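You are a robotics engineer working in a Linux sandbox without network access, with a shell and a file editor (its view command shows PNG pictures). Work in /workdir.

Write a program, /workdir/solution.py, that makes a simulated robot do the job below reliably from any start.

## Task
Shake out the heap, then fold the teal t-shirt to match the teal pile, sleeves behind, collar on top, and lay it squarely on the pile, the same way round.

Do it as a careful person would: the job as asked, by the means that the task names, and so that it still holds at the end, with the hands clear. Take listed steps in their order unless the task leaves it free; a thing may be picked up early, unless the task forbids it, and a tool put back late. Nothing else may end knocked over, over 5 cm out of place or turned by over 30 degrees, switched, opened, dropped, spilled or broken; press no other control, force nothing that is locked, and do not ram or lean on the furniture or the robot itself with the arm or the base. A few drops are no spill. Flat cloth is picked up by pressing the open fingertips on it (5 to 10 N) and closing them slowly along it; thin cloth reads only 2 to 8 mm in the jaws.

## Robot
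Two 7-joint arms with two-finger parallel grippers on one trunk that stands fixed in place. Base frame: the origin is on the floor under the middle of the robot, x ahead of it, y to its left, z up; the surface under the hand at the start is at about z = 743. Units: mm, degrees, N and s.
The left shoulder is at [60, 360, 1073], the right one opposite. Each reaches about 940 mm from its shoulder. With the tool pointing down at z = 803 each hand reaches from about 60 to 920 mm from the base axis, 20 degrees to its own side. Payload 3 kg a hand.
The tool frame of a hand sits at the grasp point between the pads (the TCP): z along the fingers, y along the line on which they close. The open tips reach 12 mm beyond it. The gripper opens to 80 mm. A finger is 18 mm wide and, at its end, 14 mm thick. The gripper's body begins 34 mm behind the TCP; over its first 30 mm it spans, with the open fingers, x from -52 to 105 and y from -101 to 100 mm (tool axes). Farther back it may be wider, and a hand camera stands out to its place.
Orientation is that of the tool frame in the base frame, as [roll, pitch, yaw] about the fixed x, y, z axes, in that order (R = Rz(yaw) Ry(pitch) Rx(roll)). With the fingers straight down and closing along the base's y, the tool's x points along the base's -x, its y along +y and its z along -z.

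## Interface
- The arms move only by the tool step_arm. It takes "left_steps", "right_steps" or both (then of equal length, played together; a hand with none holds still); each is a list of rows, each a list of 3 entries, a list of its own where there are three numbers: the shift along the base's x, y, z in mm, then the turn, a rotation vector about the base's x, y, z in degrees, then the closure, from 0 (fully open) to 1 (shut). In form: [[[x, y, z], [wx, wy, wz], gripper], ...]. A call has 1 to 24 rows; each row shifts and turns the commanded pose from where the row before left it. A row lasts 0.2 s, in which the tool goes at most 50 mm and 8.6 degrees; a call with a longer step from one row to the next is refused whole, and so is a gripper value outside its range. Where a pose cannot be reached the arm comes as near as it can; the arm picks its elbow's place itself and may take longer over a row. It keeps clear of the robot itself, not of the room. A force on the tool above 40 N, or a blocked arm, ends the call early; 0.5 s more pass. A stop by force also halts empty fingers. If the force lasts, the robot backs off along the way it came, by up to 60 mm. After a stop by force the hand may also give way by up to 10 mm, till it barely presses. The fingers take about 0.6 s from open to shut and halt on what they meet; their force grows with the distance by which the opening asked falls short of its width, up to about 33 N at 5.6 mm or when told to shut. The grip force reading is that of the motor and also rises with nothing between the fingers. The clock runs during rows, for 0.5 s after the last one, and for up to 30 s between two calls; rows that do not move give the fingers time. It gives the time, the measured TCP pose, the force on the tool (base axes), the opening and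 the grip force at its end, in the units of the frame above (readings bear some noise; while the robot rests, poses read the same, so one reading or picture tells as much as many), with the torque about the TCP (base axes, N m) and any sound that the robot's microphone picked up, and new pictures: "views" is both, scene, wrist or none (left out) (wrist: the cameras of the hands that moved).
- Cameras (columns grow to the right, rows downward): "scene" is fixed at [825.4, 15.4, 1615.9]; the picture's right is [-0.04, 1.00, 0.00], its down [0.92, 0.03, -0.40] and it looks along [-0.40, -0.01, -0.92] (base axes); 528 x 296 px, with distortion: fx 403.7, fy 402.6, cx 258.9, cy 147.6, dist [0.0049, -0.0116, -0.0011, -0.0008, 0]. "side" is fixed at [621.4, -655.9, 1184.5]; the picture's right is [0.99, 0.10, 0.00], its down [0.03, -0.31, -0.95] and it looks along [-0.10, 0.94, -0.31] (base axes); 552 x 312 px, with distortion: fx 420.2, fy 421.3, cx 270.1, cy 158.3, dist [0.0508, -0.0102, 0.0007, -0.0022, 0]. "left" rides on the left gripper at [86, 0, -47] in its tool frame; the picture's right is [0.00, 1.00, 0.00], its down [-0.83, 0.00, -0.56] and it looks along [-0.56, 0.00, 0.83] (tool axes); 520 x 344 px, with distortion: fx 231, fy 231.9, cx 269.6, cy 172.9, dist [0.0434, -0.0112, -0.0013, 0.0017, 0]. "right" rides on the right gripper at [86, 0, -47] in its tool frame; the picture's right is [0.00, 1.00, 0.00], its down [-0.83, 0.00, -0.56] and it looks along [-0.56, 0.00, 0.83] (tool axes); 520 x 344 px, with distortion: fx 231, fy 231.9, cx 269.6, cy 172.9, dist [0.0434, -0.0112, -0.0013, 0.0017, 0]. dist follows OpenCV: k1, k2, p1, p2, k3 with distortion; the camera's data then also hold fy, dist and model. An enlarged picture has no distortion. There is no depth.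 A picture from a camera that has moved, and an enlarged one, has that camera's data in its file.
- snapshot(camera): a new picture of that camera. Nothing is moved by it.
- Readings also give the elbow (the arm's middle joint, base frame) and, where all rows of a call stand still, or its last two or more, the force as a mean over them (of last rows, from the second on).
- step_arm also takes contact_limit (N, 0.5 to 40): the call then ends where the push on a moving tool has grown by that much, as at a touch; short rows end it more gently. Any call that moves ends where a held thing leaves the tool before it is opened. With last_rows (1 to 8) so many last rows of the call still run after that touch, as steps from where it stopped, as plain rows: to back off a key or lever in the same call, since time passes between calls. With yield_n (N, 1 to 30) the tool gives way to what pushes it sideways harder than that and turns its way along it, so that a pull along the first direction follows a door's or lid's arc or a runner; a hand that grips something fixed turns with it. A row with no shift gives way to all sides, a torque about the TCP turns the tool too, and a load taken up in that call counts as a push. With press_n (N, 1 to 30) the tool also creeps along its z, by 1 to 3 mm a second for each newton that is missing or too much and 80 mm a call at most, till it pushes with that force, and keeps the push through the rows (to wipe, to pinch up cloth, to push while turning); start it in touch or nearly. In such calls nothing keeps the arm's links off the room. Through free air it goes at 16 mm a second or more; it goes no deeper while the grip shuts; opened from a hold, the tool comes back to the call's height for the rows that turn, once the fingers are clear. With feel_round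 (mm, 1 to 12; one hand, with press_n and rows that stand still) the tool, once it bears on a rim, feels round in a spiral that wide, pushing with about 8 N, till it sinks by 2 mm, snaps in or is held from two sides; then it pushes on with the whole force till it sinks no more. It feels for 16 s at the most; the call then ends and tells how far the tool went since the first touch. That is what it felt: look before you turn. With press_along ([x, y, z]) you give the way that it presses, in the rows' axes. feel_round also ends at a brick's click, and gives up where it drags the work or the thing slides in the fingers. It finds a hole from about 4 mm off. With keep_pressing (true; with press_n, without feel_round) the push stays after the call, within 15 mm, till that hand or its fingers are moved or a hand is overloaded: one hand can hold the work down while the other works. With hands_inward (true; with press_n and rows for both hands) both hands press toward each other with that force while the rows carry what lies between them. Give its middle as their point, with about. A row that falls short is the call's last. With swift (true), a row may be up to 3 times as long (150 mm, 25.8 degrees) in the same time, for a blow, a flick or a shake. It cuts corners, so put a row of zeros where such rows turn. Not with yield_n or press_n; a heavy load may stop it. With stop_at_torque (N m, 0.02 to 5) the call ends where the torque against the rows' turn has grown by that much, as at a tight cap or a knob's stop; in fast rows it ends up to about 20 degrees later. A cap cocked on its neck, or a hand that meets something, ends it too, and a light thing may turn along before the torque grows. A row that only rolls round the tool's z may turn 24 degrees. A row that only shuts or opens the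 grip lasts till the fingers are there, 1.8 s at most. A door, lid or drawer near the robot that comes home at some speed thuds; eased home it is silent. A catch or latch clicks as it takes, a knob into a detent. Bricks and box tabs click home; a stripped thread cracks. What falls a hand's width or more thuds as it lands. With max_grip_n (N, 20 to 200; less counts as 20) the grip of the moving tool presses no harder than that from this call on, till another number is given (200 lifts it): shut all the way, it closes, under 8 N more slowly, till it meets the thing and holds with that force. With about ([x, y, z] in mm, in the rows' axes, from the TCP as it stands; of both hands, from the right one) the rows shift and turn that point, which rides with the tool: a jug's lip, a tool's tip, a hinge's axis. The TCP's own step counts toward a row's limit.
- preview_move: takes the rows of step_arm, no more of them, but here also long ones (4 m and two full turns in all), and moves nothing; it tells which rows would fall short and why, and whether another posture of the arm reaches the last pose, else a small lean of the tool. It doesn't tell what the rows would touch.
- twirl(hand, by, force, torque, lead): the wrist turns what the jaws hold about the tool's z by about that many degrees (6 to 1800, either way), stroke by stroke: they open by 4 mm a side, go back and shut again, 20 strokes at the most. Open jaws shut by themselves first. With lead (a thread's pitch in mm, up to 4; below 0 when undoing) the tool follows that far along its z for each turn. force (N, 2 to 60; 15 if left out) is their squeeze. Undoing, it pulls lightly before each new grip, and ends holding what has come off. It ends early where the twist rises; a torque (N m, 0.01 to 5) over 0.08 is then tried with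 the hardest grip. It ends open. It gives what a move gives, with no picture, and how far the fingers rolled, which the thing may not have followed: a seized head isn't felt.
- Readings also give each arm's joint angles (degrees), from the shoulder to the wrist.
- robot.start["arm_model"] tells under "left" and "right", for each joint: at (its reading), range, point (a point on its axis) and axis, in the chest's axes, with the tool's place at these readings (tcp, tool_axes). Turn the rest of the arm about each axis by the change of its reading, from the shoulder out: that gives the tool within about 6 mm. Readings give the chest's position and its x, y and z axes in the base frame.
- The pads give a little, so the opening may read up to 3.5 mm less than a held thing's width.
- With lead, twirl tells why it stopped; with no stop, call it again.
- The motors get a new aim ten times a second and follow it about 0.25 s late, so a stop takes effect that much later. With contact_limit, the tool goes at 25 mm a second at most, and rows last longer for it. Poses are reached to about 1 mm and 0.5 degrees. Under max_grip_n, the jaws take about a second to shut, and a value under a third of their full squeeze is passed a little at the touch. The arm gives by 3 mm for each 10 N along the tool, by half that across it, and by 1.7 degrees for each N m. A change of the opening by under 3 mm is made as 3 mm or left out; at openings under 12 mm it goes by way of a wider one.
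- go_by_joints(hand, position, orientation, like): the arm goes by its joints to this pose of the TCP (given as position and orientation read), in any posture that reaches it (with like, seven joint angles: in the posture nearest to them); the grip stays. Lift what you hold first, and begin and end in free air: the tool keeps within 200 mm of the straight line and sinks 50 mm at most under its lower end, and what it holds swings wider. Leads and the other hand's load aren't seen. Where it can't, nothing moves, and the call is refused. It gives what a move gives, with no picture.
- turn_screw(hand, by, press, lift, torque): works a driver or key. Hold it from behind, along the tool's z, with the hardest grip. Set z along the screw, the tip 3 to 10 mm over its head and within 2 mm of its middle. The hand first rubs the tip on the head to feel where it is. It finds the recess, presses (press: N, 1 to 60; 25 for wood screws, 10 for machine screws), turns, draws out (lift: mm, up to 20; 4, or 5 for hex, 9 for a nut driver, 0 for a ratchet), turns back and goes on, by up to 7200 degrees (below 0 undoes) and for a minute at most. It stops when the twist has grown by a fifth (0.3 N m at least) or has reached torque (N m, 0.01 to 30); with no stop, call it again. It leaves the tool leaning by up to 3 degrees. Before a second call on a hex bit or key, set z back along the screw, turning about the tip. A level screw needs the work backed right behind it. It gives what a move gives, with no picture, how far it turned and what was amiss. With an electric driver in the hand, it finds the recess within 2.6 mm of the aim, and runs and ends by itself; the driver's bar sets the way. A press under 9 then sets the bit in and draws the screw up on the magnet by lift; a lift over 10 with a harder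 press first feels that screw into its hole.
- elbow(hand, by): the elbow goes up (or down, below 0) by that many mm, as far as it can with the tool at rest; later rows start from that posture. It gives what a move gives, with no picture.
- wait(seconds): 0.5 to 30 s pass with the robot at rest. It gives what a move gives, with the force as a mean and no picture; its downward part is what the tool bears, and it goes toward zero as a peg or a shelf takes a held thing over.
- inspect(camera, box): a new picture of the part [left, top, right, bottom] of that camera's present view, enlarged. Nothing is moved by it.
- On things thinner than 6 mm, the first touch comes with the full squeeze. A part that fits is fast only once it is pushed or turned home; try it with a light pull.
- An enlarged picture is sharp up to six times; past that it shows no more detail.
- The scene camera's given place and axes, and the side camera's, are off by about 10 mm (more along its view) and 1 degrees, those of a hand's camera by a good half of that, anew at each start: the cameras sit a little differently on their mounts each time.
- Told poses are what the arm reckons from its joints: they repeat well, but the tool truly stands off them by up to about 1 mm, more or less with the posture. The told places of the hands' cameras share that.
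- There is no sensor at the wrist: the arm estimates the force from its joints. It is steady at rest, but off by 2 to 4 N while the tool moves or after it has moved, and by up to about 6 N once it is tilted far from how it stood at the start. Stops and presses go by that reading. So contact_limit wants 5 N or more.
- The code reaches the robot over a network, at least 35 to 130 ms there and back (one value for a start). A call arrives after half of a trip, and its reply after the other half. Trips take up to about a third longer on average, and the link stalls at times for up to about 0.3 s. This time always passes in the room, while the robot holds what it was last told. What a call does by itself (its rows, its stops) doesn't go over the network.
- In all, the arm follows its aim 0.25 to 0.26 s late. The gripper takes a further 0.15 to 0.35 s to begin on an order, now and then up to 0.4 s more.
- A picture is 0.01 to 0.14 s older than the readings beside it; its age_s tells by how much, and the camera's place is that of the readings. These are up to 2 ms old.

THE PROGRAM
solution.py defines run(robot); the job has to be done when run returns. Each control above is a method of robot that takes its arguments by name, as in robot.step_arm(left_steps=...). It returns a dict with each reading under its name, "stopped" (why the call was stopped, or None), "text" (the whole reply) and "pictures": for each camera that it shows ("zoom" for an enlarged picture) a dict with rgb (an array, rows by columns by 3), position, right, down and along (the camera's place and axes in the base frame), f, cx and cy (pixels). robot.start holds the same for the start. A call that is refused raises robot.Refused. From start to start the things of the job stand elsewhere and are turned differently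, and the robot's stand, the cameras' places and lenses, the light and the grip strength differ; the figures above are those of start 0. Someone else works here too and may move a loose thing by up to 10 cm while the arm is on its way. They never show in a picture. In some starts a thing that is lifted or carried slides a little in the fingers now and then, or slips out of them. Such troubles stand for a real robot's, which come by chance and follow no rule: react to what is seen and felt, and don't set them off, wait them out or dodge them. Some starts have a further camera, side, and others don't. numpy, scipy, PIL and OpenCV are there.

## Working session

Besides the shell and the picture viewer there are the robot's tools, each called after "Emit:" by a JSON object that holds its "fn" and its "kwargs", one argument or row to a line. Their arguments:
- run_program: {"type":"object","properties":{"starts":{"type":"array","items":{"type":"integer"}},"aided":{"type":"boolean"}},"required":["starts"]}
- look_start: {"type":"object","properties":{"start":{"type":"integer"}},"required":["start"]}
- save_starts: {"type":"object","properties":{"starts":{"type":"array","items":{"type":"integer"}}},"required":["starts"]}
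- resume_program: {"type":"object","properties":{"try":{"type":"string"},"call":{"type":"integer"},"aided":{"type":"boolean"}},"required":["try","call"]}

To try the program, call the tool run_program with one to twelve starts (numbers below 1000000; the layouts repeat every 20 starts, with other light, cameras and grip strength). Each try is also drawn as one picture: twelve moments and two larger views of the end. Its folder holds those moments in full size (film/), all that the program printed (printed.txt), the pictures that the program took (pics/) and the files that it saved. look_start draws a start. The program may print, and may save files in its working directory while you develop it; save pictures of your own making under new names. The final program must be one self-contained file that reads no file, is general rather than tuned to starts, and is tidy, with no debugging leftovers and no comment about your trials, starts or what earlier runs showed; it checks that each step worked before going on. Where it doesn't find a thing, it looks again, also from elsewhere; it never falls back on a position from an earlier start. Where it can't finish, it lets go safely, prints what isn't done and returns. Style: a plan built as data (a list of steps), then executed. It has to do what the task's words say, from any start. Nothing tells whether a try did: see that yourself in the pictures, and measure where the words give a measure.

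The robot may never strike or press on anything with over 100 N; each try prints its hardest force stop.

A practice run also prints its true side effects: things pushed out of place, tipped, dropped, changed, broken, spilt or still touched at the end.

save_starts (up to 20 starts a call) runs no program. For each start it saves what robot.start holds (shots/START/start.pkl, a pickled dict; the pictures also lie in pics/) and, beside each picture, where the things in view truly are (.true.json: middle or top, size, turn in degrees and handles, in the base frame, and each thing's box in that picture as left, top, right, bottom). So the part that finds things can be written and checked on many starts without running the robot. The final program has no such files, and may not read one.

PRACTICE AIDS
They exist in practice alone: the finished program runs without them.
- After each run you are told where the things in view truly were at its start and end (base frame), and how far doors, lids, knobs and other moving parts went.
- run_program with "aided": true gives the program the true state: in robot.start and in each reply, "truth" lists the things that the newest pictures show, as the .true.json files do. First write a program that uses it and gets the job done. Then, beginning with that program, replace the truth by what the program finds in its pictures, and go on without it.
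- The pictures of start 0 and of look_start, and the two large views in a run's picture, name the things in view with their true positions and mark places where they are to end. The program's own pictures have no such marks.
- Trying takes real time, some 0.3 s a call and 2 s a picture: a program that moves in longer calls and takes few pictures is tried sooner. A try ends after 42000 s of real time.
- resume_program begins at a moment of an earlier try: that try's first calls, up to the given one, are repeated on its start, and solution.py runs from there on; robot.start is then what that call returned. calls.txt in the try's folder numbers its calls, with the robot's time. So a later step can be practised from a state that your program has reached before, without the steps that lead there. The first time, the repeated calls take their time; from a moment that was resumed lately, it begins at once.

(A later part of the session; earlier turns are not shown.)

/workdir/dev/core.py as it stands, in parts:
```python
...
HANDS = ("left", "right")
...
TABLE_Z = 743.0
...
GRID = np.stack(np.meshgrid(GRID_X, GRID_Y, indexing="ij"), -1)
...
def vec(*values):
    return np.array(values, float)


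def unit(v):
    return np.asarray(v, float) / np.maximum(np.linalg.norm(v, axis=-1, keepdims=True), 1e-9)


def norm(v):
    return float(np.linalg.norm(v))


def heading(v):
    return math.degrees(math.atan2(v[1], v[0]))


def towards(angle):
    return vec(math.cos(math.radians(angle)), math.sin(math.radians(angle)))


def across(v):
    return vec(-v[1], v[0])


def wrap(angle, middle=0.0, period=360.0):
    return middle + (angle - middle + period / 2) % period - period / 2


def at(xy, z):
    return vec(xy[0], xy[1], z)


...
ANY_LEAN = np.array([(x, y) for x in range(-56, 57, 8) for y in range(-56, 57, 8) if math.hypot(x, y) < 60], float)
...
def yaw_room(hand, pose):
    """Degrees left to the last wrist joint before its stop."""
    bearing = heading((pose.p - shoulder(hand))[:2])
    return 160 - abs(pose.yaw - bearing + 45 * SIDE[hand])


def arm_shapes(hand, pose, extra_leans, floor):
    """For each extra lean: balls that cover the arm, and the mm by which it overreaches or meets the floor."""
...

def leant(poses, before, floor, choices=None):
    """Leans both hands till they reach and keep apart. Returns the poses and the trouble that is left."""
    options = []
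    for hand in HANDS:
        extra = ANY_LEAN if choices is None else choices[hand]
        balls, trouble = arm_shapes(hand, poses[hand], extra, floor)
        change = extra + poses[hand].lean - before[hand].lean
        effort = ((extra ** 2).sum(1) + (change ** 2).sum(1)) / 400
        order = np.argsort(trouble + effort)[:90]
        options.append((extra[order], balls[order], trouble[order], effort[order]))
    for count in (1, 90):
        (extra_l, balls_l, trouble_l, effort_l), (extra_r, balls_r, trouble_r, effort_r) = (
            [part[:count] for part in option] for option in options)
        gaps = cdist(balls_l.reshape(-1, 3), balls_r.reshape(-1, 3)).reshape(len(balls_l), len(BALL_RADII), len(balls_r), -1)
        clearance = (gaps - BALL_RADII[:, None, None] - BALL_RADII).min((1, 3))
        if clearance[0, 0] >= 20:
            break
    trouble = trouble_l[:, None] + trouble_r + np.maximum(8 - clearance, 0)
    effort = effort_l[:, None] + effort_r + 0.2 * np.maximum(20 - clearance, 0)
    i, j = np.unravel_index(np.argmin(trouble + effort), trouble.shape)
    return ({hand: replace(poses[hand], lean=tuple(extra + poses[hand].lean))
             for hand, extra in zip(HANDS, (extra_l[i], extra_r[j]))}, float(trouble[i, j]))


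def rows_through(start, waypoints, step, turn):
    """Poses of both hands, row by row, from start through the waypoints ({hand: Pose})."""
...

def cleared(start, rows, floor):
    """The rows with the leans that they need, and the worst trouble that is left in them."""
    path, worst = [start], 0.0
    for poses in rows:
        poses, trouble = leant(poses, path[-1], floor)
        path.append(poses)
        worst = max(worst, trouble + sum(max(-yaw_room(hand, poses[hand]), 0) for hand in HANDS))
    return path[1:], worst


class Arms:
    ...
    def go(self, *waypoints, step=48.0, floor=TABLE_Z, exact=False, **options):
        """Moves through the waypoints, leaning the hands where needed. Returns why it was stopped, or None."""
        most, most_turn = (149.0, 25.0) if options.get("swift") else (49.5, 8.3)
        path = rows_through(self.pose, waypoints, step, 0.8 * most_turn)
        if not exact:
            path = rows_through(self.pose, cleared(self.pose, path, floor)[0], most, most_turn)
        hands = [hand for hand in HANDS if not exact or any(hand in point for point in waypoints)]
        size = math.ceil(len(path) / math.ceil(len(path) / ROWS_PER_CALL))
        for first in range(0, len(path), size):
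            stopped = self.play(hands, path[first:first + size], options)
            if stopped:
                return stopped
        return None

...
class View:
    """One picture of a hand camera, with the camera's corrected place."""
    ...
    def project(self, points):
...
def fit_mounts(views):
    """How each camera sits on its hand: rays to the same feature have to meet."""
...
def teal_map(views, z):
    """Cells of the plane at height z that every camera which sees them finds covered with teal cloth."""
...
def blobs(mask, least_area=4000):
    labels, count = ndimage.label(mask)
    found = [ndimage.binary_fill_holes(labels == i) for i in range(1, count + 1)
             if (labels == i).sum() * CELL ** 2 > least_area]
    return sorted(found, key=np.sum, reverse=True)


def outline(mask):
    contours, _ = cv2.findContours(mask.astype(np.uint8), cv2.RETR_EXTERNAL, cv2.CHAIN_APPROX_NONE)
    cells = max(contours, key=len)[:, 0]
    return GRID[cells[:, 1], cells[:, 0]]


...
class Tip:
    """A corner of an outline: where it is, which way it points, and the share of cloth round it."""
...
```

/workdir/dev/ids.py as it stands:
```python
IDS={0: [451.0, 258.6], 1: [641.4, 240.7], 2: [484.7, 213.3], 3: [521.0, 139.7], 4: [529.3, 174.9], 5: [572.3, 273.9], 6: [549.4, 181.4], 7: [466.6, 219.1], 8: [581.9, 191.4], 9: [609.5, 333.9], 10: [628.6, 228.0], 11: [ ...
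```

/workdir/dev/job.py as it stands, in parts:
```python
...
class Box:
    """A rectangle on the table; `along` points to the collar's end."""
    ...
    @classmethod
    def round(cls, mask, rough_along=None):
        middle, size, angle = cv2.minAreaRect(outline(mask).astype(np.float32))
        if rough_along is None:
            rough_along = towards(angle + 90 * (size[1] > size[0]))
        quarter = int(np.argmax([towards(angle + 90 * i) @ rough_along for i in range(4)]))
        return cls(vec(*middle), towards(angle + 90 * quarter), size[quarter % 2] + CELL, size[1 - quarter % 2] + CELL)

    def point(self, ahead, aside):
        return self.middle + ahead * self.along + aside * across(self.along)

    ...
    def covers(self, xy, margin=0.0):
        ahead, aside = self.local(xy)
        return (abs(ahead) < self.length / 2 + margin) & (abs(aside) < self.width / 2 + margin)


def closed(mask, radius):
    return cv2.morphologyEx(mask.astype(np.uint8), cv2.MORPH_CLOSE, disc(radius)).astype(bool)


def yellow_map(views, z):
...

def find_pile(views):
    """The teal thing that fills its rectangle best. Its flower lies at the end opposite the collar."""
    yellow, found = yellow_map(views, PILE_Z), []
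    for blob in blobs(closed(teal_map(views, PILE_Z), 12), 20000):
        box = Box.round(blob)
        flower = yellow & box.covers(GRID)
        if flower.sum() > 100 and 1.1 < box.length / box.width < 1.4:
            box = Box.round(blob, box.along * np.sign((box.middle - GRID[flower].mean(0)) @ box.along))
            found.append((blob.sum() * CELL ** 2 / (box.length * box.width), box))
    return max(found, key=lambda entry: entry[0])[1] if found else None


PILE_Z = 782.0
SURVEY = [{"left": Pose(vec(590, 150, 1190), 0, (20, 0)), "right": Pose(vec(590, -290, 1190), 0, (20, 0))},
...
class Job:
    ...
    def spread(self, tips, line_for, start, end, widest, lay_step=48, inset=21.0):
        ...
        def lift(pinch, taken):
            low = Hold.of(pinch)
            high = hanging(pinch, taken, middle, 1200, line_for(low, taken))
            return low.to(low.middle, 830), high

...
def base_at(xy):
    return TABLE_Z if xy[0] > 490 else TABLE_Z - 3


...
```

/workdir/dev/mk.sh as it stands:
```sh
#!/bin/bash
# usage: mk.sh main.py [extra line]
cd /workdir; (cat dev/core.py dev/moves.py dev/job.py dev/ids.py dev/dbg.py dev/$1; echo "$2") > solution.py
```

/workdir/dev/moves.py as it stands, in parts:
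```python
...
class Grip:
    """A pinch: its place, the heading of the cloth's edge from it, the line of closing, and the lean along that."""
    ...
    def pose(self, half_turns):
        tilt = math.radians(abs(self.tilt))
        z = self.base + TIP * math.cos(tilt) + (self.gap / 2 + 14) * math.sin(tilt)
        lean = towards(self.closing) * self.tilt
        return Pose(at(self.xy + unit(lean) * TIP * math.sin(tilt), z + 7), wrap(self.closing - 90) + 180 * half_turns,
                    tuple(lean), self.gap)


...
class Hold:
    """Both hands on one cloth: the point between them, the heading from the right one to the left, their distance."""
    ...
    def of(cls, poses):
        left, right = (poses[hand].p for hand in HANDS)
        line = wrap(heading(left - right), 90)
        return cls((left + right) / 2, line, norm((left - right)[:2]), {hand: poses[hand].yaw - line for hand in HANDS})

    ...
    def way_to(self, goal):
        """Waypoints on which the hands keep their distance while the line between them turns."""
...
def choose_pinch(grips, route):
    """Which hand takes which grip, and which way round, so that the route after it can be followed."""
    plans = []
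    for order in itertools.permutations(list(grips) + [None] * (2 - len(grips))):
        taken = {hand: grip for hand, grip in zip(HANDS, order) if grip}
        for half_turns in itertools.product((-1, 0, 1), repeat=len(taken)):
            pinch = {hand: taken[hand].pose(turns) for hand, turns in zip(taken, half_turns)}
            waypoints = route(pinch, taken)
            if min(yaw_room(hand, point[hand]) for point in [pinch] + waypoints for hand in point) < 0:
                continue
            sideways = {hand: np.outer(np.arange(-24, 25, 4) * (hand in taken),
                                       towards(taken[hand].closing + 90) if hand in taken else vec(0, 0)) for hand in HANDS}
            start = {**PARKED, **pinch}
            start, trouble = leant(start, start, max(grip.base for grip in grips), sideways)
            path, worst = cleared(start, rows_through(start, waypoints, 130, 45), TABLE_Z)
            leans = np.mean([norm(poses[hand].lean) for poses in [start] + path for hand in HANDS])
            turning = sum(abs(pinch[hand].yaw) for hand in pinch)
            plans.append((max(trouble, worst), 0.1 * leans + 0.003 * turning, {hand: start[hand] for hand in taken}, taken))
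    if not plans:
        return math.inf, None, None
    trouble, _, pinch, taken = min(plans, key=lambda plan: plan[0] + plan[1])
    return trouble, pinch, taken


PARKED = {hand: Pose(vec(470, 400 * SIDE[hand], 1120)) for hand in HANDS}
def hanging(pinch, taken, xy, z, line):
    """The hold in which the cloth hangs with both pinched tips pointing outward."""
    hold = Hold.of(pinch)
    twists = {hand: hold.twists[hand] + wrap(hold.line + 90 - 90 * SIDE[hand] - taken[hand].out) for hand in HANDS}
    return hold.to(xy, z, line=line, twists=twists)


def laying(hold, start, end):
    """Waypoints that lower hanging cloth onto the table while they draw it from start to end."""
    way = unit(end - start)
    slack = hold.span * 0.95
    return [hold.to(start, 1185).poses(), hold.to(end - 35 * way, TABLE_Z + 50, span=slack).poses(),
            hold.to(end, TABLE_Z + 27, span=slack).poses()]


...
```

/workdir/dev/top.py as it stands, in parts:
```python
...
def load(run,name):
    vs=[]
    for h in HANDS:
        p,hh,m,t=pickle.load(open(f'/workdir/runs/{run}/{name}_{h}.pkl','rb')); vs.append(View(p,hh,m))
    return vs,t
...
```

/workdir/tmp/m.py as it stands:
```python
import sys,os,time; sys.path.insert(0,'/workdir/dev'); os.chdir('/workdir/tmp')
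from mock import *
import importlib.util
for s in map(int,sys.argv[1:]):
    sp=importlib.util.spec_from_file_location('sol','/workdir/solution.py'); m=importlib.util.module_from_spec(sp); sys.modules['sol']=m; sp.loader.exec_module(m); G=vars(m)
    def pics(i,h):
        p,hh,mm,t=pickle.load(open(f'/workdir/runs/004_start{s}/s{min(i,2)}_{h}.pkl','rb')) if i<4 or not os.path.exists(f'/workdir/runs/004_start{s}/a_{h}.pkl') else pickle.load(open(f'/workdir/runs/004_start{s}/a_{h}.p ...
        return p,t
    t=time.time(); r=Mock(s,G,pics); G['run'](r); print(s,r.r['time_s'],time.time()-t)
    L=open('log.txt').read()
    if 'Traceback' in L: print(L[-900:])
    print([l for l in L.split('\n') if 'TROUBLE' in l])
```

```bash
cd /workdir; python3 - <<'E'
s=open('dev/core.py').read()
s=s.replace('''def leant(poses, before, floor, choices=None):
    """Leans both hands till they reach and keep apart. Returns the poses and the trouble that is left."""
    options = []
    for hand in HANDS:
        extra = ANY_LEAN if choices is None else choices[hand]
        balls, trouble = arm_shapes(hand, poses[hand], extra, floor)
        change = extra + poses[hand].lean - before[hand].lean
        effort = ((extra ** 2).sum(1) + (change ** 2).sum(1)) / 400
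''','''def leant(poses, floor, before=((0, 0), (0, 0)), choices=(ANY_LEAN, ANY_LEAN)):
    """Leans both hands till they reach and keep apart. Returns the poses, the added leans and the trouble left."""
    options = []
    for hand, last, extra in zip(HANDS, before, choices):
        balls, trouble = arm_shapes(hand, poses[hand], extra, floor)
        effort = ((extra ** 2).sum(1) + 0.7 * ((extra - last) ** 2).sum(1)) / 400
''')
s=s.replace('''    return ({hand: replace(poses[hand], lean=tuple(extra + poses[hand].lean))
             for hand, extra in zip(HANDS, (extra_l[i], extra_r[j]))}, float(trouble[i, j]))
''','''    added = extra_l[i], extra_r[j]
    return ({hand: replace(poses[hand], lean=tuple(extra + poses[hand].lean)) for hand, extra in zip(HANDS, added)},
            added, float(trouble[i, j]))
''')
s=s.replace('''def cleared(start, rows, floor):''','''def cleared(rows, floor):''').replace('''    path, worst = [start], 0.0
    for poses in rows:
        poses, trouble = leant(poses, path[-1], floor)
''','''    path, added, worst = [], np.zeros((2, 2)), 0.0
    for poses in rows:
        poses, added, trouble = leant(poses, floor, added)
''').replace("    return path[1:], worst","    return path, worst").replace("cleared(self.pose, path, floor)","cleared(path, floor)")
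open('dev/core.py','w').write(s)
s=open('dev/moves.py').read()
s=s.replace('''            sideways = {hand: np.outer(np.arange(-24, 25, 4) * (hand in taken),
                                       towards(taken[hand].closing + 90) if hand in taken else vec(0, 0)) for hand in HANDS}
            start = {**PARKED, **pinch}
            start, trouble = leant(start, start, max(grip.base for grip in grips), sideways)
            path, worst = cleared(start, rows_through(start, waypoints, 130, 45), TABLE_Z)
''','''            sideways = [np.outer(np.arange(-24, 25, 4), towards(grip.closing + 90 if grip else 0)) for grip in order]
            start, _, trouble = leant({**PARKED, **pinch}, max(grip.base for grip in grips), choices=sideways)
            path, worst = cleared(rows_through(start, waypoints, 130, 45), TABLE_Z)
''')
open('dev/moves.py','w').write(s)
E
cat > tmp/g.py <<'E'
import sys,time,pickle,glob,os; sys.path.insert(0,'/workdir/dev'); sys.path.insert(0,'/workdir/tmp')
exec(''.join(open('/workdir/dev/'+f).read() for f in('core.py','moves.py','job.py')))
def survey(run):
    vs=[]
    for i in range(3):
        for h in HANDS:
            p,hh,m,t=pickle.load(open(f'/workdir/runs/{run}/s{i}_{h}.pkl','rb')); vs.append(View(p,hh,m))
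    fit_mounts(vs); return vs,t
ims=[]
for run in ['004_start%d'%i for i in (0,1,2,3,4,5,7,8,9,10,13,18)]+['008_start%d'%i for i in (11,12,15,19)]:
    vs,t=survey(run); T=max([q for q in t if q['name'].startswith('folded')],key=lambda q:q['centre'][2])
    b=find_pile(vs); print(run,T['centre'],T['yaw'],b and (b.middle.round(),round(heading(b.along)),round(b.length),round(b.width)),[ (round(q.length),round(q.width),round(m.sum()*4/q.length/q.width,2)) for m in blobs(closed(teal_map(vs,PILE_Z),12),20000) for q in [Box.round(m)]])
    ims.append((closed(teal_map(vs,PILE_Z),12)*150+yellow_map(vs,PILE_Z)*100)[100:330,200:560].astype(np.uint8))
cv2.imwrite('/workdir/v/z.png',np.vstack([np.hstack(ims[i:i+4]) for i in range(0,16,4)]))
E
python3 tmp/g.py
```

```text
004_start0 [617.0, 334.0, 771.0] -65.0 None [(195, 178, np.float64(0.64))]
004_start1 [609.0, 280.0, 771.0] -95.0 (array([598., 281.]), -5, 201, 175) [(201, 175, np.float64(0.65))]
004_start2 [647.0, 292.0, 771.0] -66.0 None [(192, 132, np.float64(0.8))]
004_start3 [591.0, 284.0, 771.0] -99.0 (array([582., 285.]), -8, 199, 173) [(199, 173, np.float64(0.66))]
004_start4 [643.0, 288.0, 771.0] -90.0 (array([642., 288.]), 0, 206, 174) [(206, 174, np.float64(0.69)), (201, 143, np.float64(0.71))]
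004_start5 [659.0, 283.0, 771.0] -93.0 (array([646., 282.]), -3, 195, 168) [(195, 168, np.float64(0.63)), (180, 139, np.float64(0.81))]
004_start7 [635.0, 302.0, 771.0] -76.0 (array([622., 301.]), 13, 196, 175) [(196, 175, np.float64(0.65)), (187, 145, np.float64(0.79))]
004_start8 [618.0, 276.0, 771.0] -69.0 (array([602., 271.]), 22, 198, 176) [(198, 176, np.float64(0.66)), (204, 148, np.float64(0.71))]
004_start9 [655.0, 375.0, 771.0] -96.0 (array([643., 376.]), -8, 198, 173) [(198, 173, np.float64(0.65))]
004_start10 [633.0, 301.0, 771.0] -86.0 (array([619., 300.]), 4, 196, 175) [(196, 175, np.float64(0.65)), (184, 144, np.float64(0.79))]
004_start13 [613.0, 334.0, 771.0] -110.0 (array([605., 337.]), -20, 205, 174) [(205, 174, np.float64(0.66)), (193, 141, np.float64(0.8))]
004_start18 [590.0, 361.0, 771.0] -86.0 (array([580., 362.]), 5, 202, 176) [(202, 176, np.float64(0.65)), (193, 136, np.float64(0.8))]
008_start11 [634.0, 294.0, 771.0] -95.0 (array([624., 295.]), -6, 199, 171) [(199, 171, np.float64(0.65)), (180, 140, np.float64(0.8))]
008_start12 [597.0, 290.0, 771.0] -116.0 (array([592., 291.]), -27, 205, 176) [(205, 176, np.float64(0.66)), (180, 141, np.float64(0.81))]
008_start15 [645.0, 332.0, 771.0] -75.0 None [(191, 175, np.float64(0.65))]
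008_start19 [605.0, 318.0, 771.0] -67.0 (array([599., 317.]), 23, 205, 175) [(205, 175, np.float64(0.65)), (204, 148, np.float64(0.71))]
```

View /workdir/v/z.png

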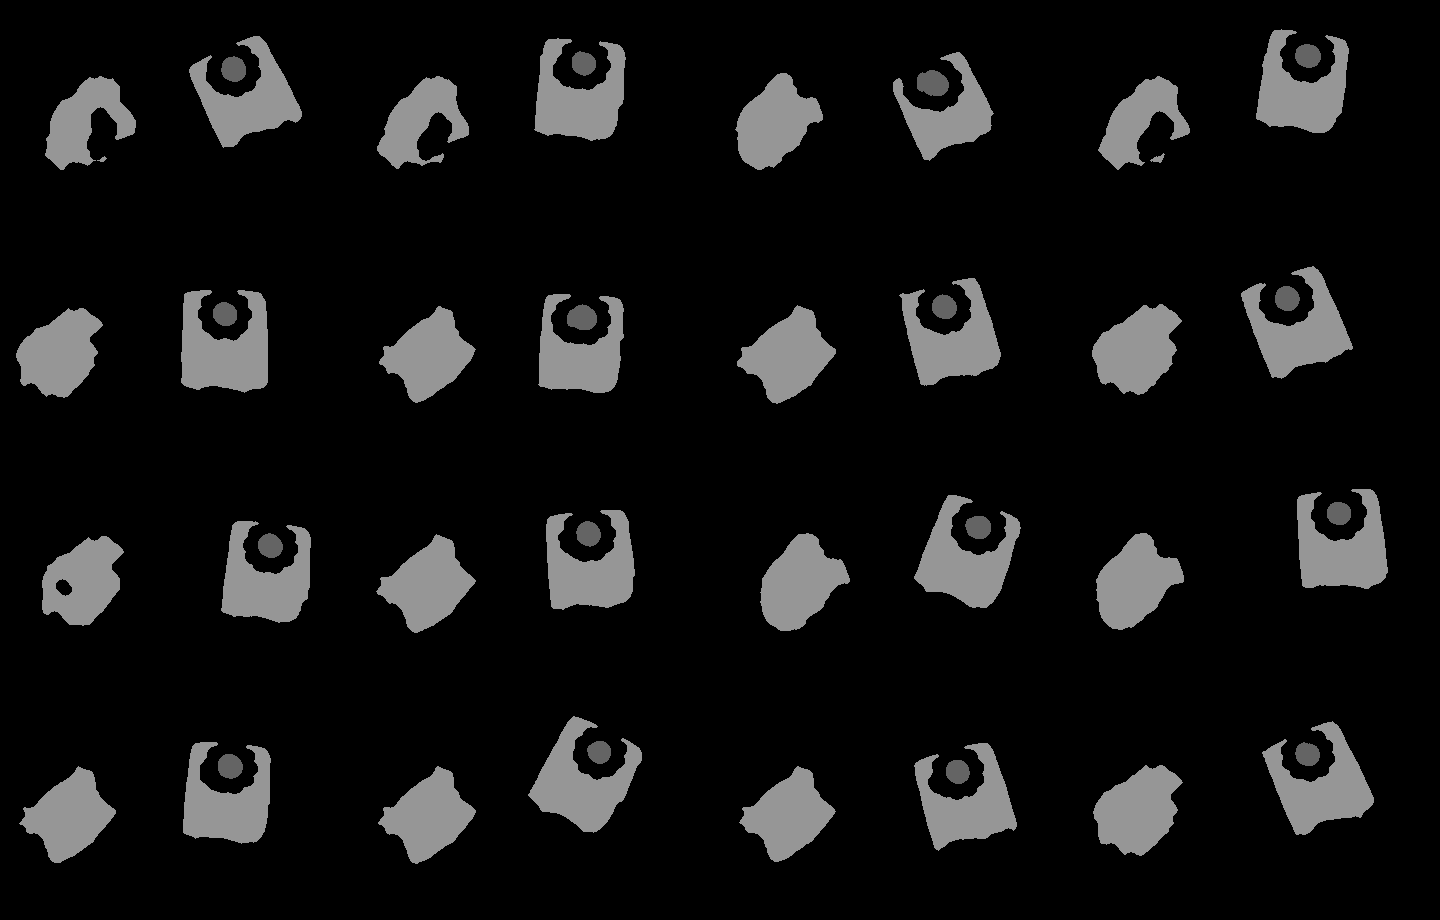

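```bash
cd /workdir; cat > tmp/g2.py <<'E'
exec(open('/workdir/tmp/g.py').read().split('ims=[]')[0])
rows=[]
for run in ['004_start%d'%i for i in (0,4,9)]:
    vs,t=survey(run); P=sorted([q for q in t if q['name'].startswith('folded')],key=lambda q:-q['centre'][2]); ims=[]
    for v in (vs[0],vs[2],vs[4],vs[3]):
        k=4; im=v.rgb[:,:,::-1].copy(); c=v.project(np.array(P[0]['centre'])); r=int(160*231/norm(v.place-P[0]['centre']))
        M=np.array([[180/r,0,180-c[0]*180/r],[0,180/r,180-c[1]*180/r]]); im=cv2.warpAffine(im,M,(360,360),flags=cv2.INTER_CUBIC)
        for q,col in zip(P,((0,0,255),(255,0,0))):
            b=Box(np.array(q['centre'][:2]),towards(q['yaw']+90),229,189)
            pts=v.project(np.array([at(b.point(a*114.5,c_*94.5),q['centre'][2]) for a,c_ in((1,1),(1,-1),(-1,-1),(-1,1))]))
            cv2.polylines(im,[(pts@M[:,:2].T+M[:,2]).round().astype(np.int32)],True,col,1)
        ims.append(im)
    rows.append(np.hstack(ims))
cv2.imwrite('/workdir/v/z.png',np.vstack(rows))
E
python3 tmp/g2.py
```

```text
(no output)
```

View /workdir/v/z.png

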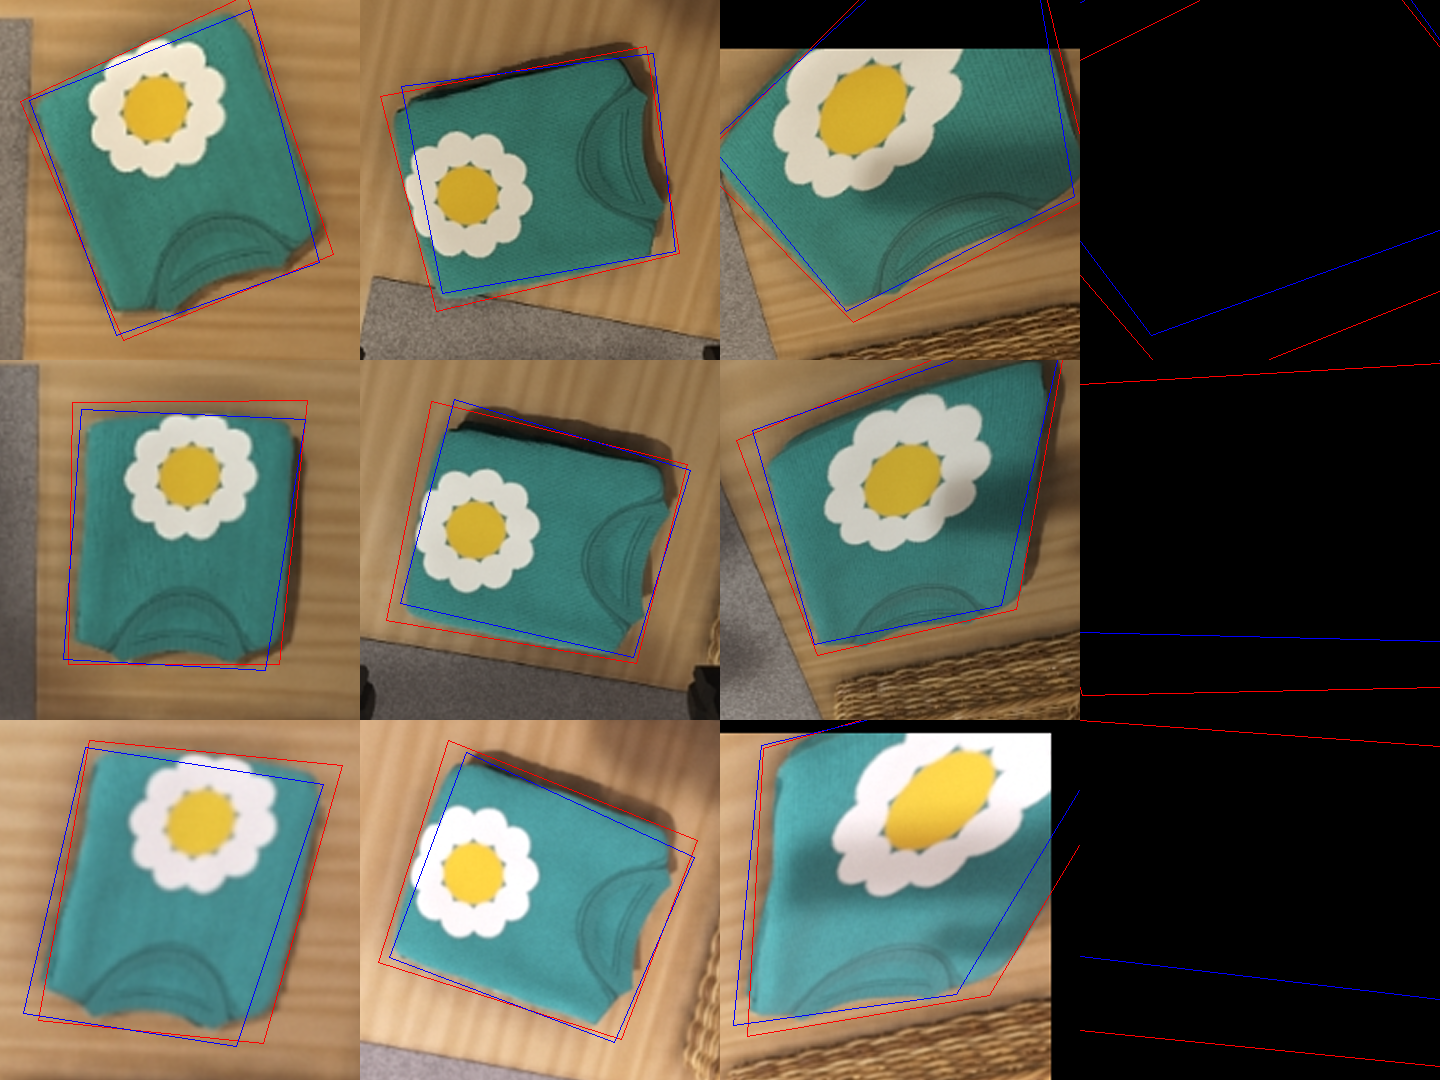

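```bash
cd /workdir; python3 - <<'E'
s=open('dev/job.py').read()
a=s.index('def find_pile'); b=s.index('PILE_Z = 782.0')
s=s[:a]+'''def find_pile(views):
    """The teal thing with a flower that fills its rectangle best. The flower lies at the end opposite the collar."""
    yellow, found = yellow_map(views, PILE_Z - 12), []
    for blob in blobs(closed(teal_map(views, PILE_Z - 12), 12), 15000):
        flower = yellow & Box.round(blob).covers(GRID)
        if flower.sum() > 150:
            box = Box.round(blob, Box.round(blob).middle - GRID[flower].mean(0))
            hull = cv2.convexHull(outline(blob).astype(np.float32))
            found.append((cv2.contourArea(hull) / (box.length * box.width), box))
    return max(found, key=lambda entry: entry[0])[1] if found else None


'''+s[b:]
s=s.replace("rough_along=None):","rough_along=(1.0, 0.0)):").replace('''        if rough_along is None:
            rough_along = towards(angle + 90 * (size[1] > size[0]))
''','')
open('dev/job.py','w').write(s)
E
python3 tmp/g.py | cut -c1-100; dev/mk.sh c1.py "DRY=True"; cat > tmp/h.py <<'E'
exec(''.join(open('/workdir/dev/'+f).read() for f in('core.py','moves.py','job.py')))
u=towards(180); c=vec(640,-110); w=across(u)
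tips=[Tip(c+sg*157*w,unit(sg*w-u),.25) for sg in(1,-1)]
grips = [Grip(tip.xy - 21 * tip.out, heading(tip.out), heading(tip.out) + 90, 34.0, 0.0, base_at(tip.xy)) for tip in tips]
for front in (360,180):
  for hl in (-1,0,1):
    pinch={'left':grips[1].pose(hl),'right':grips[0].pose(hl)}; taken={'left':grips[1],'right':grips[0]}
    low=Hold.of(pinch); high=hanging(pinch,taken,vec(560,-60),1200,wrap(low.line-90-front,90))
    W=[pinch]+low.way_to(high)+laying(high,vec(500,165),vec(500,-265))
    print(front,hl,low.line,high.line,[[round(yaw_room(h,p[h])) for p in W] for h in HANDS],[round(leant(p,743)[2]) for p in W])
E
python3 tmp/h.py
```

```text
004_start0 [617.0, 334.0, 771.0] -65.0 (array([610., 332.]), 25, 215, 185) [(195, 178, np.float64(0.
004_start1 [609.0, 280.0, 771.0] -95.0 (array([605., 283.]), -5, 218, 187) [(201, 175, np.float64(0.
004_start2 [647.0, 292.0, 771.0] -66.0 (array([640., 291.]), 24, 206, 176) [(132, 192, np.float64(0.
004_start3 [591.0, 284.0, 771.0] -99.0 (array([589., 287.]), -9, 216, 184) [(199, 173, np.float64(0.
004_start4 [643.0, 288.0, 771.0] -90.0 (array([646., 289.]), 0, 214, 176) [(206, 174, np.float64(0.6
004_start5 [659.0, 283.0, 771.0] -93.0 (array([655., 285.]), -4, 216, 185) [(195, 168, np.float64(0.
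004_start7 [635.0, 302.0, 771.0] -76.0 (array([632., 303.]), 15, 218, 183) [(196, 175, np.float64(0.
004_start8 [618.0, 276.0, 771.0] -69.0 (array([611., 275.]), 21, 217, 185) [(198, 176, np.float64(0.
004_start9 [655.0, 375.0, 771.0] -96.0 (array([652., 378.]), -7, 216, 184) [(198, 173, np.float64(0.
004_start10 [633.0, 301.0, 771.0] -86.0 (array([626., 302.]), 5, 214, 186) [(196, 175, np.float64(0.
004_start13 [613.0, 334.0, 771.0] -110.0 (array([610., 339.]), -21, 218, 186) [(205, 174, np.float64
004_start18 [590.0, 361.0, 771.0] -86.0 (array([584., 366.]), 3, 216, 186) [(202, 176, np.float64(0.
008_start11 [634.0, 294.0, 771.0] -95.0 (array([633., 296.]), -4, 218, 184) [(199, 171, np.float64(0
008_start12 [597.0, 290.0, 771.0] -116.0 (array([597., 293.]), -27, 218, 185) [(205, 176, np.float64
008_start15 [645.0, 332.0, 771.0] -75.0 (array([639., 331.]), 15, 213, 184) [(191, 175, np.float64(0
008_start19 [605.0, 318.0, 771.0] -67.0 (array([603., 319.]), 23, 220, 184) [(205, 175, np.float64(0
360 -1 90.0 0.0 [[100, 90, 80, 72, 65, 58, 44, 71, 72], [-121, -151, -183, -217, -251, -285, -305, -268, -262]] [0, 0, 0, 0, 0, 0, 0, 0, 0]
360 0 90.0 0.0 [[40, 50, 60, 68, 75, 82, 96, 69, 68], [59, 29, -3, -37, -71, -105, -125, -88, -82]] [0, 0, 0, 0, 0, 0, 0, 0, 2]
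360 1 90.0 0.0 [[-140, -130, -120, -112, -105, -98, -84, -111, -112], [81, 111, 143, 143, 109, 75, 55, 92, 98]] [0, 0, 0, 0, 0, 0, 0, 0, 0]
180 -1 90.0 180.0 [[100, 130, 160, 128, 96, 65, 82, 52, 51], [-121, -113, -106, -100, -95, -90, -107, -78, -74]] [0, 0, 0, 0, 0, 0, 0, 0, 0]
180 0 90.0 180.0 [[40, 10, -20, -52, -84, -115, -98, -128, -129], [59, 67, 74, 80, 85, 90, 73, 102, 106]] [0, 0, 0, 0, 0, 0, 0, 0, 0]
180 1 90.0 180.0 [[-140, -170, -200, -232, -264, -295, -278, -308, -309], [81, 73, 66, 60, 55, 50, 67, 38, 34]] [0, 0, 0, 0, 0, 0, 0, 0, 0]
```

```bash
cd /workdir; sed -i 's/low.to(low.middle, 830)/low.to(low.middle, TABLE_Z + 90)/' dev/job.py; dev/mk.sh c1.py "DRY=True"; python3 tmp/m.py 1 2 3 4 9 0; grep -A1 'spread\|onto' tmp/log.txt | grep -v '^--' | cut -c1-150 | head -70; dev/mk.sh c1.py "DRY=False"; python3 tmp/m.py 4 2 | cut -c1-300; grep -v '^\[\|^      T' tmp/log.txt | cut -c1-250|head -30;  dev/mk.sh c1.py "DRY=True"
```

```text
1 83.05000000000001 4.031976699829102
[]
2 80.25000000000001 5.261207342147827
[]
3 85.10000000000002 4.262746334075928
[]
4 82.9 6.289640188217163
[]
9 83.45000000000002 4.68247652053833
[]
0 81.25000000000003 4.407417297363281
[]
[16     1s    8.7] spread/pinch n7 swift | l [625, 32, 959.98] F[0.0, 0.0, 0.0] o34.0 | r [625, -252, 959.98] F[0.0, 0.0, 0.0] o34.0 
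      rows 7 extra 0.6 {'left': (0, 45, [0.0, 0.0]), 'right': (0, 135, [0.0, 0.0])}
[17     1s    9.9] spread/pinch n3  | l [625, 32, 886.98] F[0.0, 0.0, 0.0] o34.0 | r [625, -252, 886.98] F[0.0, 0.0, 0.0] o34.0 
      rows 3 extra 0.6 {'left': (0, 45, [-0.0, 0.0]), 'right': (0, 135, [0.0, 0.0])}
[18     1s   11.2] spread/pinch n3 max_grip_n | l [625, 32, 886.98] F[0.0, 0.0, 0.0] o3.0 | r [625, -252, 886.98] F[0.0, 0.0, 0.0] o3.0 
      rows 3 extra 0.6 {'left': (0, 45, [-0.0, -0.0]), 'right': (0, 135, [-0.0, -0.0])}
[19     1s   14.0] lay_hem/spread n11 swift | l [692, -60, 1199.99] F[0.0, 0.0, 0.0] o3.0 | r [428, -60, 1199.99] F[0.0, 0.0, 0.0] o3.0 
      rows 11 extra 0.6 {'left': (0, 0, [-8.0, 16.0]), 'right': (0, 0, [0.0, 0.0])}
[20     1s   15.5] spread/stretch n4  | l [725, -60, 1199.99] F[0.0, 0.0, 0.0] o3.0 | r [395, -60, 1199.99] F[0.0, 0.0, 0.0] o3.0 
      rows 4 extra 0.7 {'left': (0, 0, [-8.0, 16.0]), 'right': (0, 0, [0.0, 0.0])}
[21     1s   18.4] lay_hem/spread n11 swift | l [659, 165, 1184.98] F[0.0, 0.0, 0.0] o3.0 | r [341, 165, 1184.98] F[0.0, 0.0, 0.0] o3.0 
      rows 11 extra 0.7 {'left': (0, 0, [0.0, 8.0]), 'right': (0, 0, [0.0, -8.0])}
[22     1s   20.6] lay_hem/spread n8 swift | l [651, -265, 895.0] F[0.0, 0.0, 0.0] o3.0 | r [349, -265, 895.0] F[0.0, 0.0, 0.0] o3.0 
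      rows 8 extra 0.6 {'left': (0, 0, [-16.0, 16.0]), 'right': (0, 0, [0.0, 0.0])}
[23     1s   22.1] spread/let_go n4  | l [651, -265, 1020.0] F[0.0, 0.0, 0.0] o34.0 | r [349, -265, 1020.0] F[0.0, 0.0, 0.0] o34.0 
      rows 4 extra 0.6 {'left': (0, 0, [-16.0, 16.0]), 'right': (0, 0, [0.0, 0.0])}
[30     2s   26.6] spread/pinch n7 swift | l [625, 32, 959.98] F[0.0, 0.0, 0.0] o34.0 | r [625, -252, 959.98] F[0.0, 0.0, 0.0] o34.0 
      rows 7 extra 0.7 {'left': (0, -135, [0.0, 0.0]), 'right': (0, -45, [0.0, 0.0])}
[31     2s   27.9] spread/pinch n3  | l [625, 32, 886.98] F[0.0, 0.0, 0.0] o34.0 | r [625, -252, 886.98] F[0.0, 0.0, 0.0] o34.0 
      rows 3 extra 0.6 {'left': (0, -135, [0.0, 0.0]), 'right': (0, -45, [0.0, 0.0])}
[32     2s   29.1] spread/pinch n3 max_grip_n | l [625, 32, 886.98] F[0.0, 0.0, 0.0] o3.0 | r [625, -252, 886.98] F[0.0, 0.0, 0.0] o3.0 
      rows 3 extra 0.6 {'left': (0, -135, [0.0, -0.0]), 'right': (0, -45, [0.0, -0.0])}
[33     2s   32.0] lay_hem/spread n11 swift | l [428, -60, 1199.99] F[0.0, 0.0, 0.0] o3.0 | r [692, -60, 1199.99] F[0.0, 0.0, 0.0] o3.0 
      rows 11 extra 0.7 {'left': (0, 0, [-8.0, 0.0]), 'right': (0, 0, [0.0, -8.0])}
[34     2s   33.4] spread/stretch n4  | l [395, -60, 1199.99] F[0.0, 0.0, 0.0] o3.0 | r [725, -60, 1199.99] F[0.0, 0.0, 0.0] o3.0 
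      rows 4 extra 0.7 {'left': (0, 0, [-8.0, 0.0]), 'right': (0, 0, [0.0, -8.0])}
[35     2s   36.3] lay_hem/spread n11 swift | l [341, 165, 1184.98] F[0.0, 0.0, 0.0] o3.0 | r [659, 165, 1184.98] F[0.0, 0.0, 0.0] o3.0 
      rows 11 extra 0.7 {'left': (0, 0, [0.0, 0.0]), 'right': (0, 0, [-16.0, -16.0])}
[36     2s   38.5] lay_hem/spread n8 swift | l [349, -265, 895.0] F[0.0, 0.0, 0.0] o3.0 | r [651, -265, 895.0] F[0.0, 0.0, 0.0] o3.0 
      rows 8 extra 0.6 {'left': (0, 0, [-8.0, 8.0]), 'right': (0, 0, [0.0, 0.0])}
[37     2s   40.0] spread/let_go n4  | l [349, -265, 1020.0] F[0.0, 0.0, 0.0] o34.0 | r [651, -265, 1020.0] F[0.0, 0.0, 0.0] o34.0 
      rows 4 extra 0.7 {'left': (0, 0, [-8.0, 8.0]), 'right': (0, 0, [-0.0, -0.0])}
[65     4s   71.2] onto_pile/pinch n10 swift | l [425, 109, 959.99] F[0.0, 0.0, 0.0] o50.0 | r [575, 109, 960.0] F[0.0, 0.0, 0.0] o50.0 
      rows 10 extra 0.7 {'left': (0, 0, [-8.0, 15.0]), 'right': (0, 180, [4.0, 7.0])}
[66     4s   72.4] onto_pile/pinch n3  | l [425, 109, 893.68] F[0.0, 0.0, 0.0] o50.0 | r [575, 109, 896.68] F[0.0, 0.0, 0.0] o50.0 
      rows 3 extra 0.6 {'left': (0, 0, [-8.0, 15.0]), 'right': (0, 180, [4.0, 15.0])}
[67     4s   73.7] onto_pile/pinch n3 max_grip_n | l [425, 109, 893.68] F[0.0, 0.0, 0.0] o3.0 | r [575, 109, 896.68] F[0.0, 0.0, 0.0] o3.0 
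      rows 3 extra 0.6 {'left': (0, 0, [-8.0, 15.0]), 'right': (0, 180, [4.0, 15.0])}
[68     4s   75.1] dry/onto_pile n4 swift | l [425, 19, 1063.01] F[0.0, 0.0, 0.0] o3.0 | r [575, 19, 1063.01] F[0.0, 0.0, 0.0] o3.0 
      rows 4 extra 0.7 {'left': (0, 0, [0.0, 8.0]), 'right': (0, 180, [8.0, -8.0])}
[69     4s   77.4] dry/onto_pile n8 swift | l [469, 348, 1057.97] F[0.0, 0.0, 0.0] o3.0 | r [533, 213, 1057.97] F[0.0, 0.0, 0.0] o3.0 
      rows 8 extra 0.6 {'left': (0, -65, [0.0, 0.0]), 'right': (0, 115, [0.0, 0.0])}
[70     4s   79.8] dry/onto_pile n9 swift | l [656, 436, 853.98] F[0.0, 0.0, 0.0] o3.0 | r [673, 279, 904.45] F[0.0, 0.0, 0.0] o3.0 
      rows 9 extra 0.7 {'left': (0, -65, [0.0, 0.0]), 'right': (0, 115, [-24.0, -24.0])}
[71     4s   81.3] onto_pile/let_go n4  | l [656, 436, 978.98] F[0.0, 0.0, 0.0] o34.0 | r [673, 279, 1029.45] F[0.0, 0.0, 0.0] o34.0 
      rows 4 extra 0.7 {'left': (0, -65, [0.0, -0.0]), 'right': (0, 115, [-24.0, -24.0])}
4 126.55000000000003 5.688424348831177
[]
2 134.65 4.526941537857056
[]
2 (70, 0, 9, (15, 50, 14, 7))
Box(middle=array([639.87664795, 290.67120361]), along=array([0.91036648, 0.41380294]), length=205.92208862304688, width=176.45932006835938) {'left': array([ -5.08816266, -10.05897498, -16.22645548,  -0.25653822,
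         0.03060881,  -0.51473517]), 'right': array([ 7.43169401, -4.46949895,  5.45428252, -0.40148258,  0.21050771,
        0.47642327])}
Box(middle=array([637.77075195, 287.66342163]), along=array([0.90795937, 0.41905821]), length=219.77059936523438, width=179.26162719726562)
tips [([576.0, -64.0], 0.41), ([672.0, -138.0], 0.31), ([726.0, -116.0], 0.44), ([768.0, -94.0], 0.38), ([768.0, -58.0], 0.36), ([674.0, 64.0], 0.36), ([618.0, 52.0], 0.3), ([570.0, -8.0], 0.39)] yellow 0 up False
OP (Tip(xy=array([ 672., -138.]), out=array([ 0.2036715 , -0.97903928]), filled=0.30741411447525024), Tip(xy=array([618.,  52.]), out=array([-0.89800255,  0.43999025]), filled=0.3001808524131775))
span 587.9960000133334
LOOK 3 op0 {'name': 'teal t-shirt', 'centre': [429.0, -160.0, 761.0], 'corners': [[345.0, -4.0, 742.0], [372.0, -259.0, 772.0], [562.0, -210.0, 763.0], [520.0, -77.0, 745.0]], 'top_z': 805.0, 'own_corners': [[440.0, -245.0, 767.0], [525.0, -152.0, 74
tips [([344.0, -220.0], 0.35), ([364.0, -256.0], 0.28), ([420.0, -256.0], 0.41), ([504.0, -236.0], 0.41), ([534.0, -232.0], 0.39), ([562.0, -208.0], 0.38), ([568.0, -176.0], 0.36), ([516.0, -80.0], 0.36), ([384.0, 6.0], 0.34), ([348.0, -12.0], 0.35),
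OP (Tip(xy=array([ 562., -208.]), out=array([ 0.82044872, -0.57172013]), filled=0.37974685430526733), Tip(xy=array([348., -12.]), out=array([-0.93425026,  0.35661808]), filled=0.35081374645233154))
span 587.9920000133335
LOOK 4 op1 {'name': 'teal t-shirt', 'centre': [429.0, -160.0, 761.0], 'corners': [[345.0, -4.0, 742.0], [372.0, -259.0, 772.0], [562.0, -210.0, 763.0], [520.0, -77.0, 745.0]], 'top_z': 805.0, 'own_corners': [[440.0, -245.0, 767.0], [525.0, -152.0, 74
tips [([344.0, -220.0], 0.35), ([364.0, -256.0], 0.28), ([420.0, -256.0], 0.41), ([504.0, -236.0], 0.41), ([534.0, -232.0], 0.39), ([562.0, -208.0], 0.38), ([568.0, -176.0], 0.36), ([516.0, -80.0], 0.36), ([384.0, 6.0], 0.34), ([348.0, -12.0], 0.35),
OP (Tip(xy=array([ 562., -208.]), out=array([ 0.82044872, -0.57172013]), filled=0.37974685430526733), Tip(xy=array([348., -12.]), out=array([-0.93425026,  0.35661808]), filled=0.35081374645233154))
span 587.9920000133335
LOOK 5 op2 {'name': 'teal t-shirt', 'centre': [429.0, -160.0, 761.0], 'corners': [[345.0, -4.0, 742.0], [372.0, -259.0, 772.0], [562.0, -210.0, 763.0], [520.0, -77.0, 745.0]], 'top_z': 805.0, 'own_corners': [[440.0, -245.0, 767.0], [525.0, -152.0, 74
tips [([344.0, -220.0], 0.35), ([364.0, -256.0], 0.28), ([420.0, -256.0], 0.41), ([504.0, -236.0], 0.41), ([534.0, -232.0], 0.39), ([562.0, -208.0], 0.38), ([568.0, -176.0], 0.36), ([516.0, -80.0], 0.36), ([384.0, 6.0], 0.34), ([348.0, -12.0], 0.35),
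OP (Tip(xy=array([ 562., -208.]), out=array([ 0.82044872, -0.57172013]), filled=0.37974685430526733), Tip(xy=array([348., -12.]), out=array([-0.93425026,  0.35661808]), filled=0.35081374645233154))
span 588.0
LOOK 6 op3 {'name': 'teal t-shirt', 'centre': [429.0, -160.0, 761.0], 'corners': [[345.0, -4.0, 742.0], [372.0, -259.0, 772.0], [562.0, -210.0, 763.0], [520.0, -77.0, 745.0]], 'top_z': 805.0, 'own_corners': [[440.0, -245.0, 767.0], [525.0, -152.0, 74
tips [([344.0, -220.0], 0.35), ([364.0, -256.0], 0.28), ([420.0, -256.0], 0.41), ([504.0, -236.0], 0.41), ([534.0, -232.0], 0.39), ([562.0, -208.0], 0.38), ([568.0, -176.0], 0.36), ([516.0, -80.0], 0.36), ([384.0, 6.0], 0.34), ([348.0, -12.0], 0.35),
OP (Tip(xy=array([ 562., -208.]), out=array([ 0.82044872, -0.57172013]), filled=0.37974685430526733), Tip(xy=array([348., -12.]), out=array([-0.93425026,  0.35661808]), filled=0.35081374645233154))
span 587.9920000133335
LOOK 7 op4 {'name': 'teal t-shirt', 'centre': [429.0, -160.0, 761.0], 'corners': [[345.0, -4.0, 742.0], [372.0, -259.0, 772.0], [562.0, -210.0, 763.0], [520.0, -77.0, 745.0]], 'top_z': 805.0, 'own_corners': [[440.0, -245.0, 767.0], [525.0, -152.0, 74
tips [([344.0, -220.0], 0.35), ([364.0, -256.0], 0.28), ([420.0, -256.0], 0.41), ([504.0, -236.0], 0.41), ([534.0, -232.0], 0.39), ([562.0, -208.0], 0.38), ([568.0, -176.0], 0.36), ([516.0, -80.0], 0.36), ([384.0, 6.0], 0.34), ([348.0, -12.0], 0.35),
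OP (Tip(xy=array([ 562., -208.]), out=array([ 0.82044872, -0.57172013]), filled=0.37974685430526733), Tip(xy=array([348., -12.]), out=array([-0.93425026,  0.35661808]), filled=0.35081374645233154))
span 588.0
LOOK 8 op5 {'name': 'teal t-shirt', 'centre': [429.0, -160.0, 761.0], 'corners': [[345.0, -4.0, 742.0], [372.0, -259.0, 772.0], [562.0, -210.0, 763.0], [520.0, -77.0, 745.0]], 'top_z': 805.0, 'own_corners': [[440.0, -245.0, 767.0], [525.0, -152.0, 74
```

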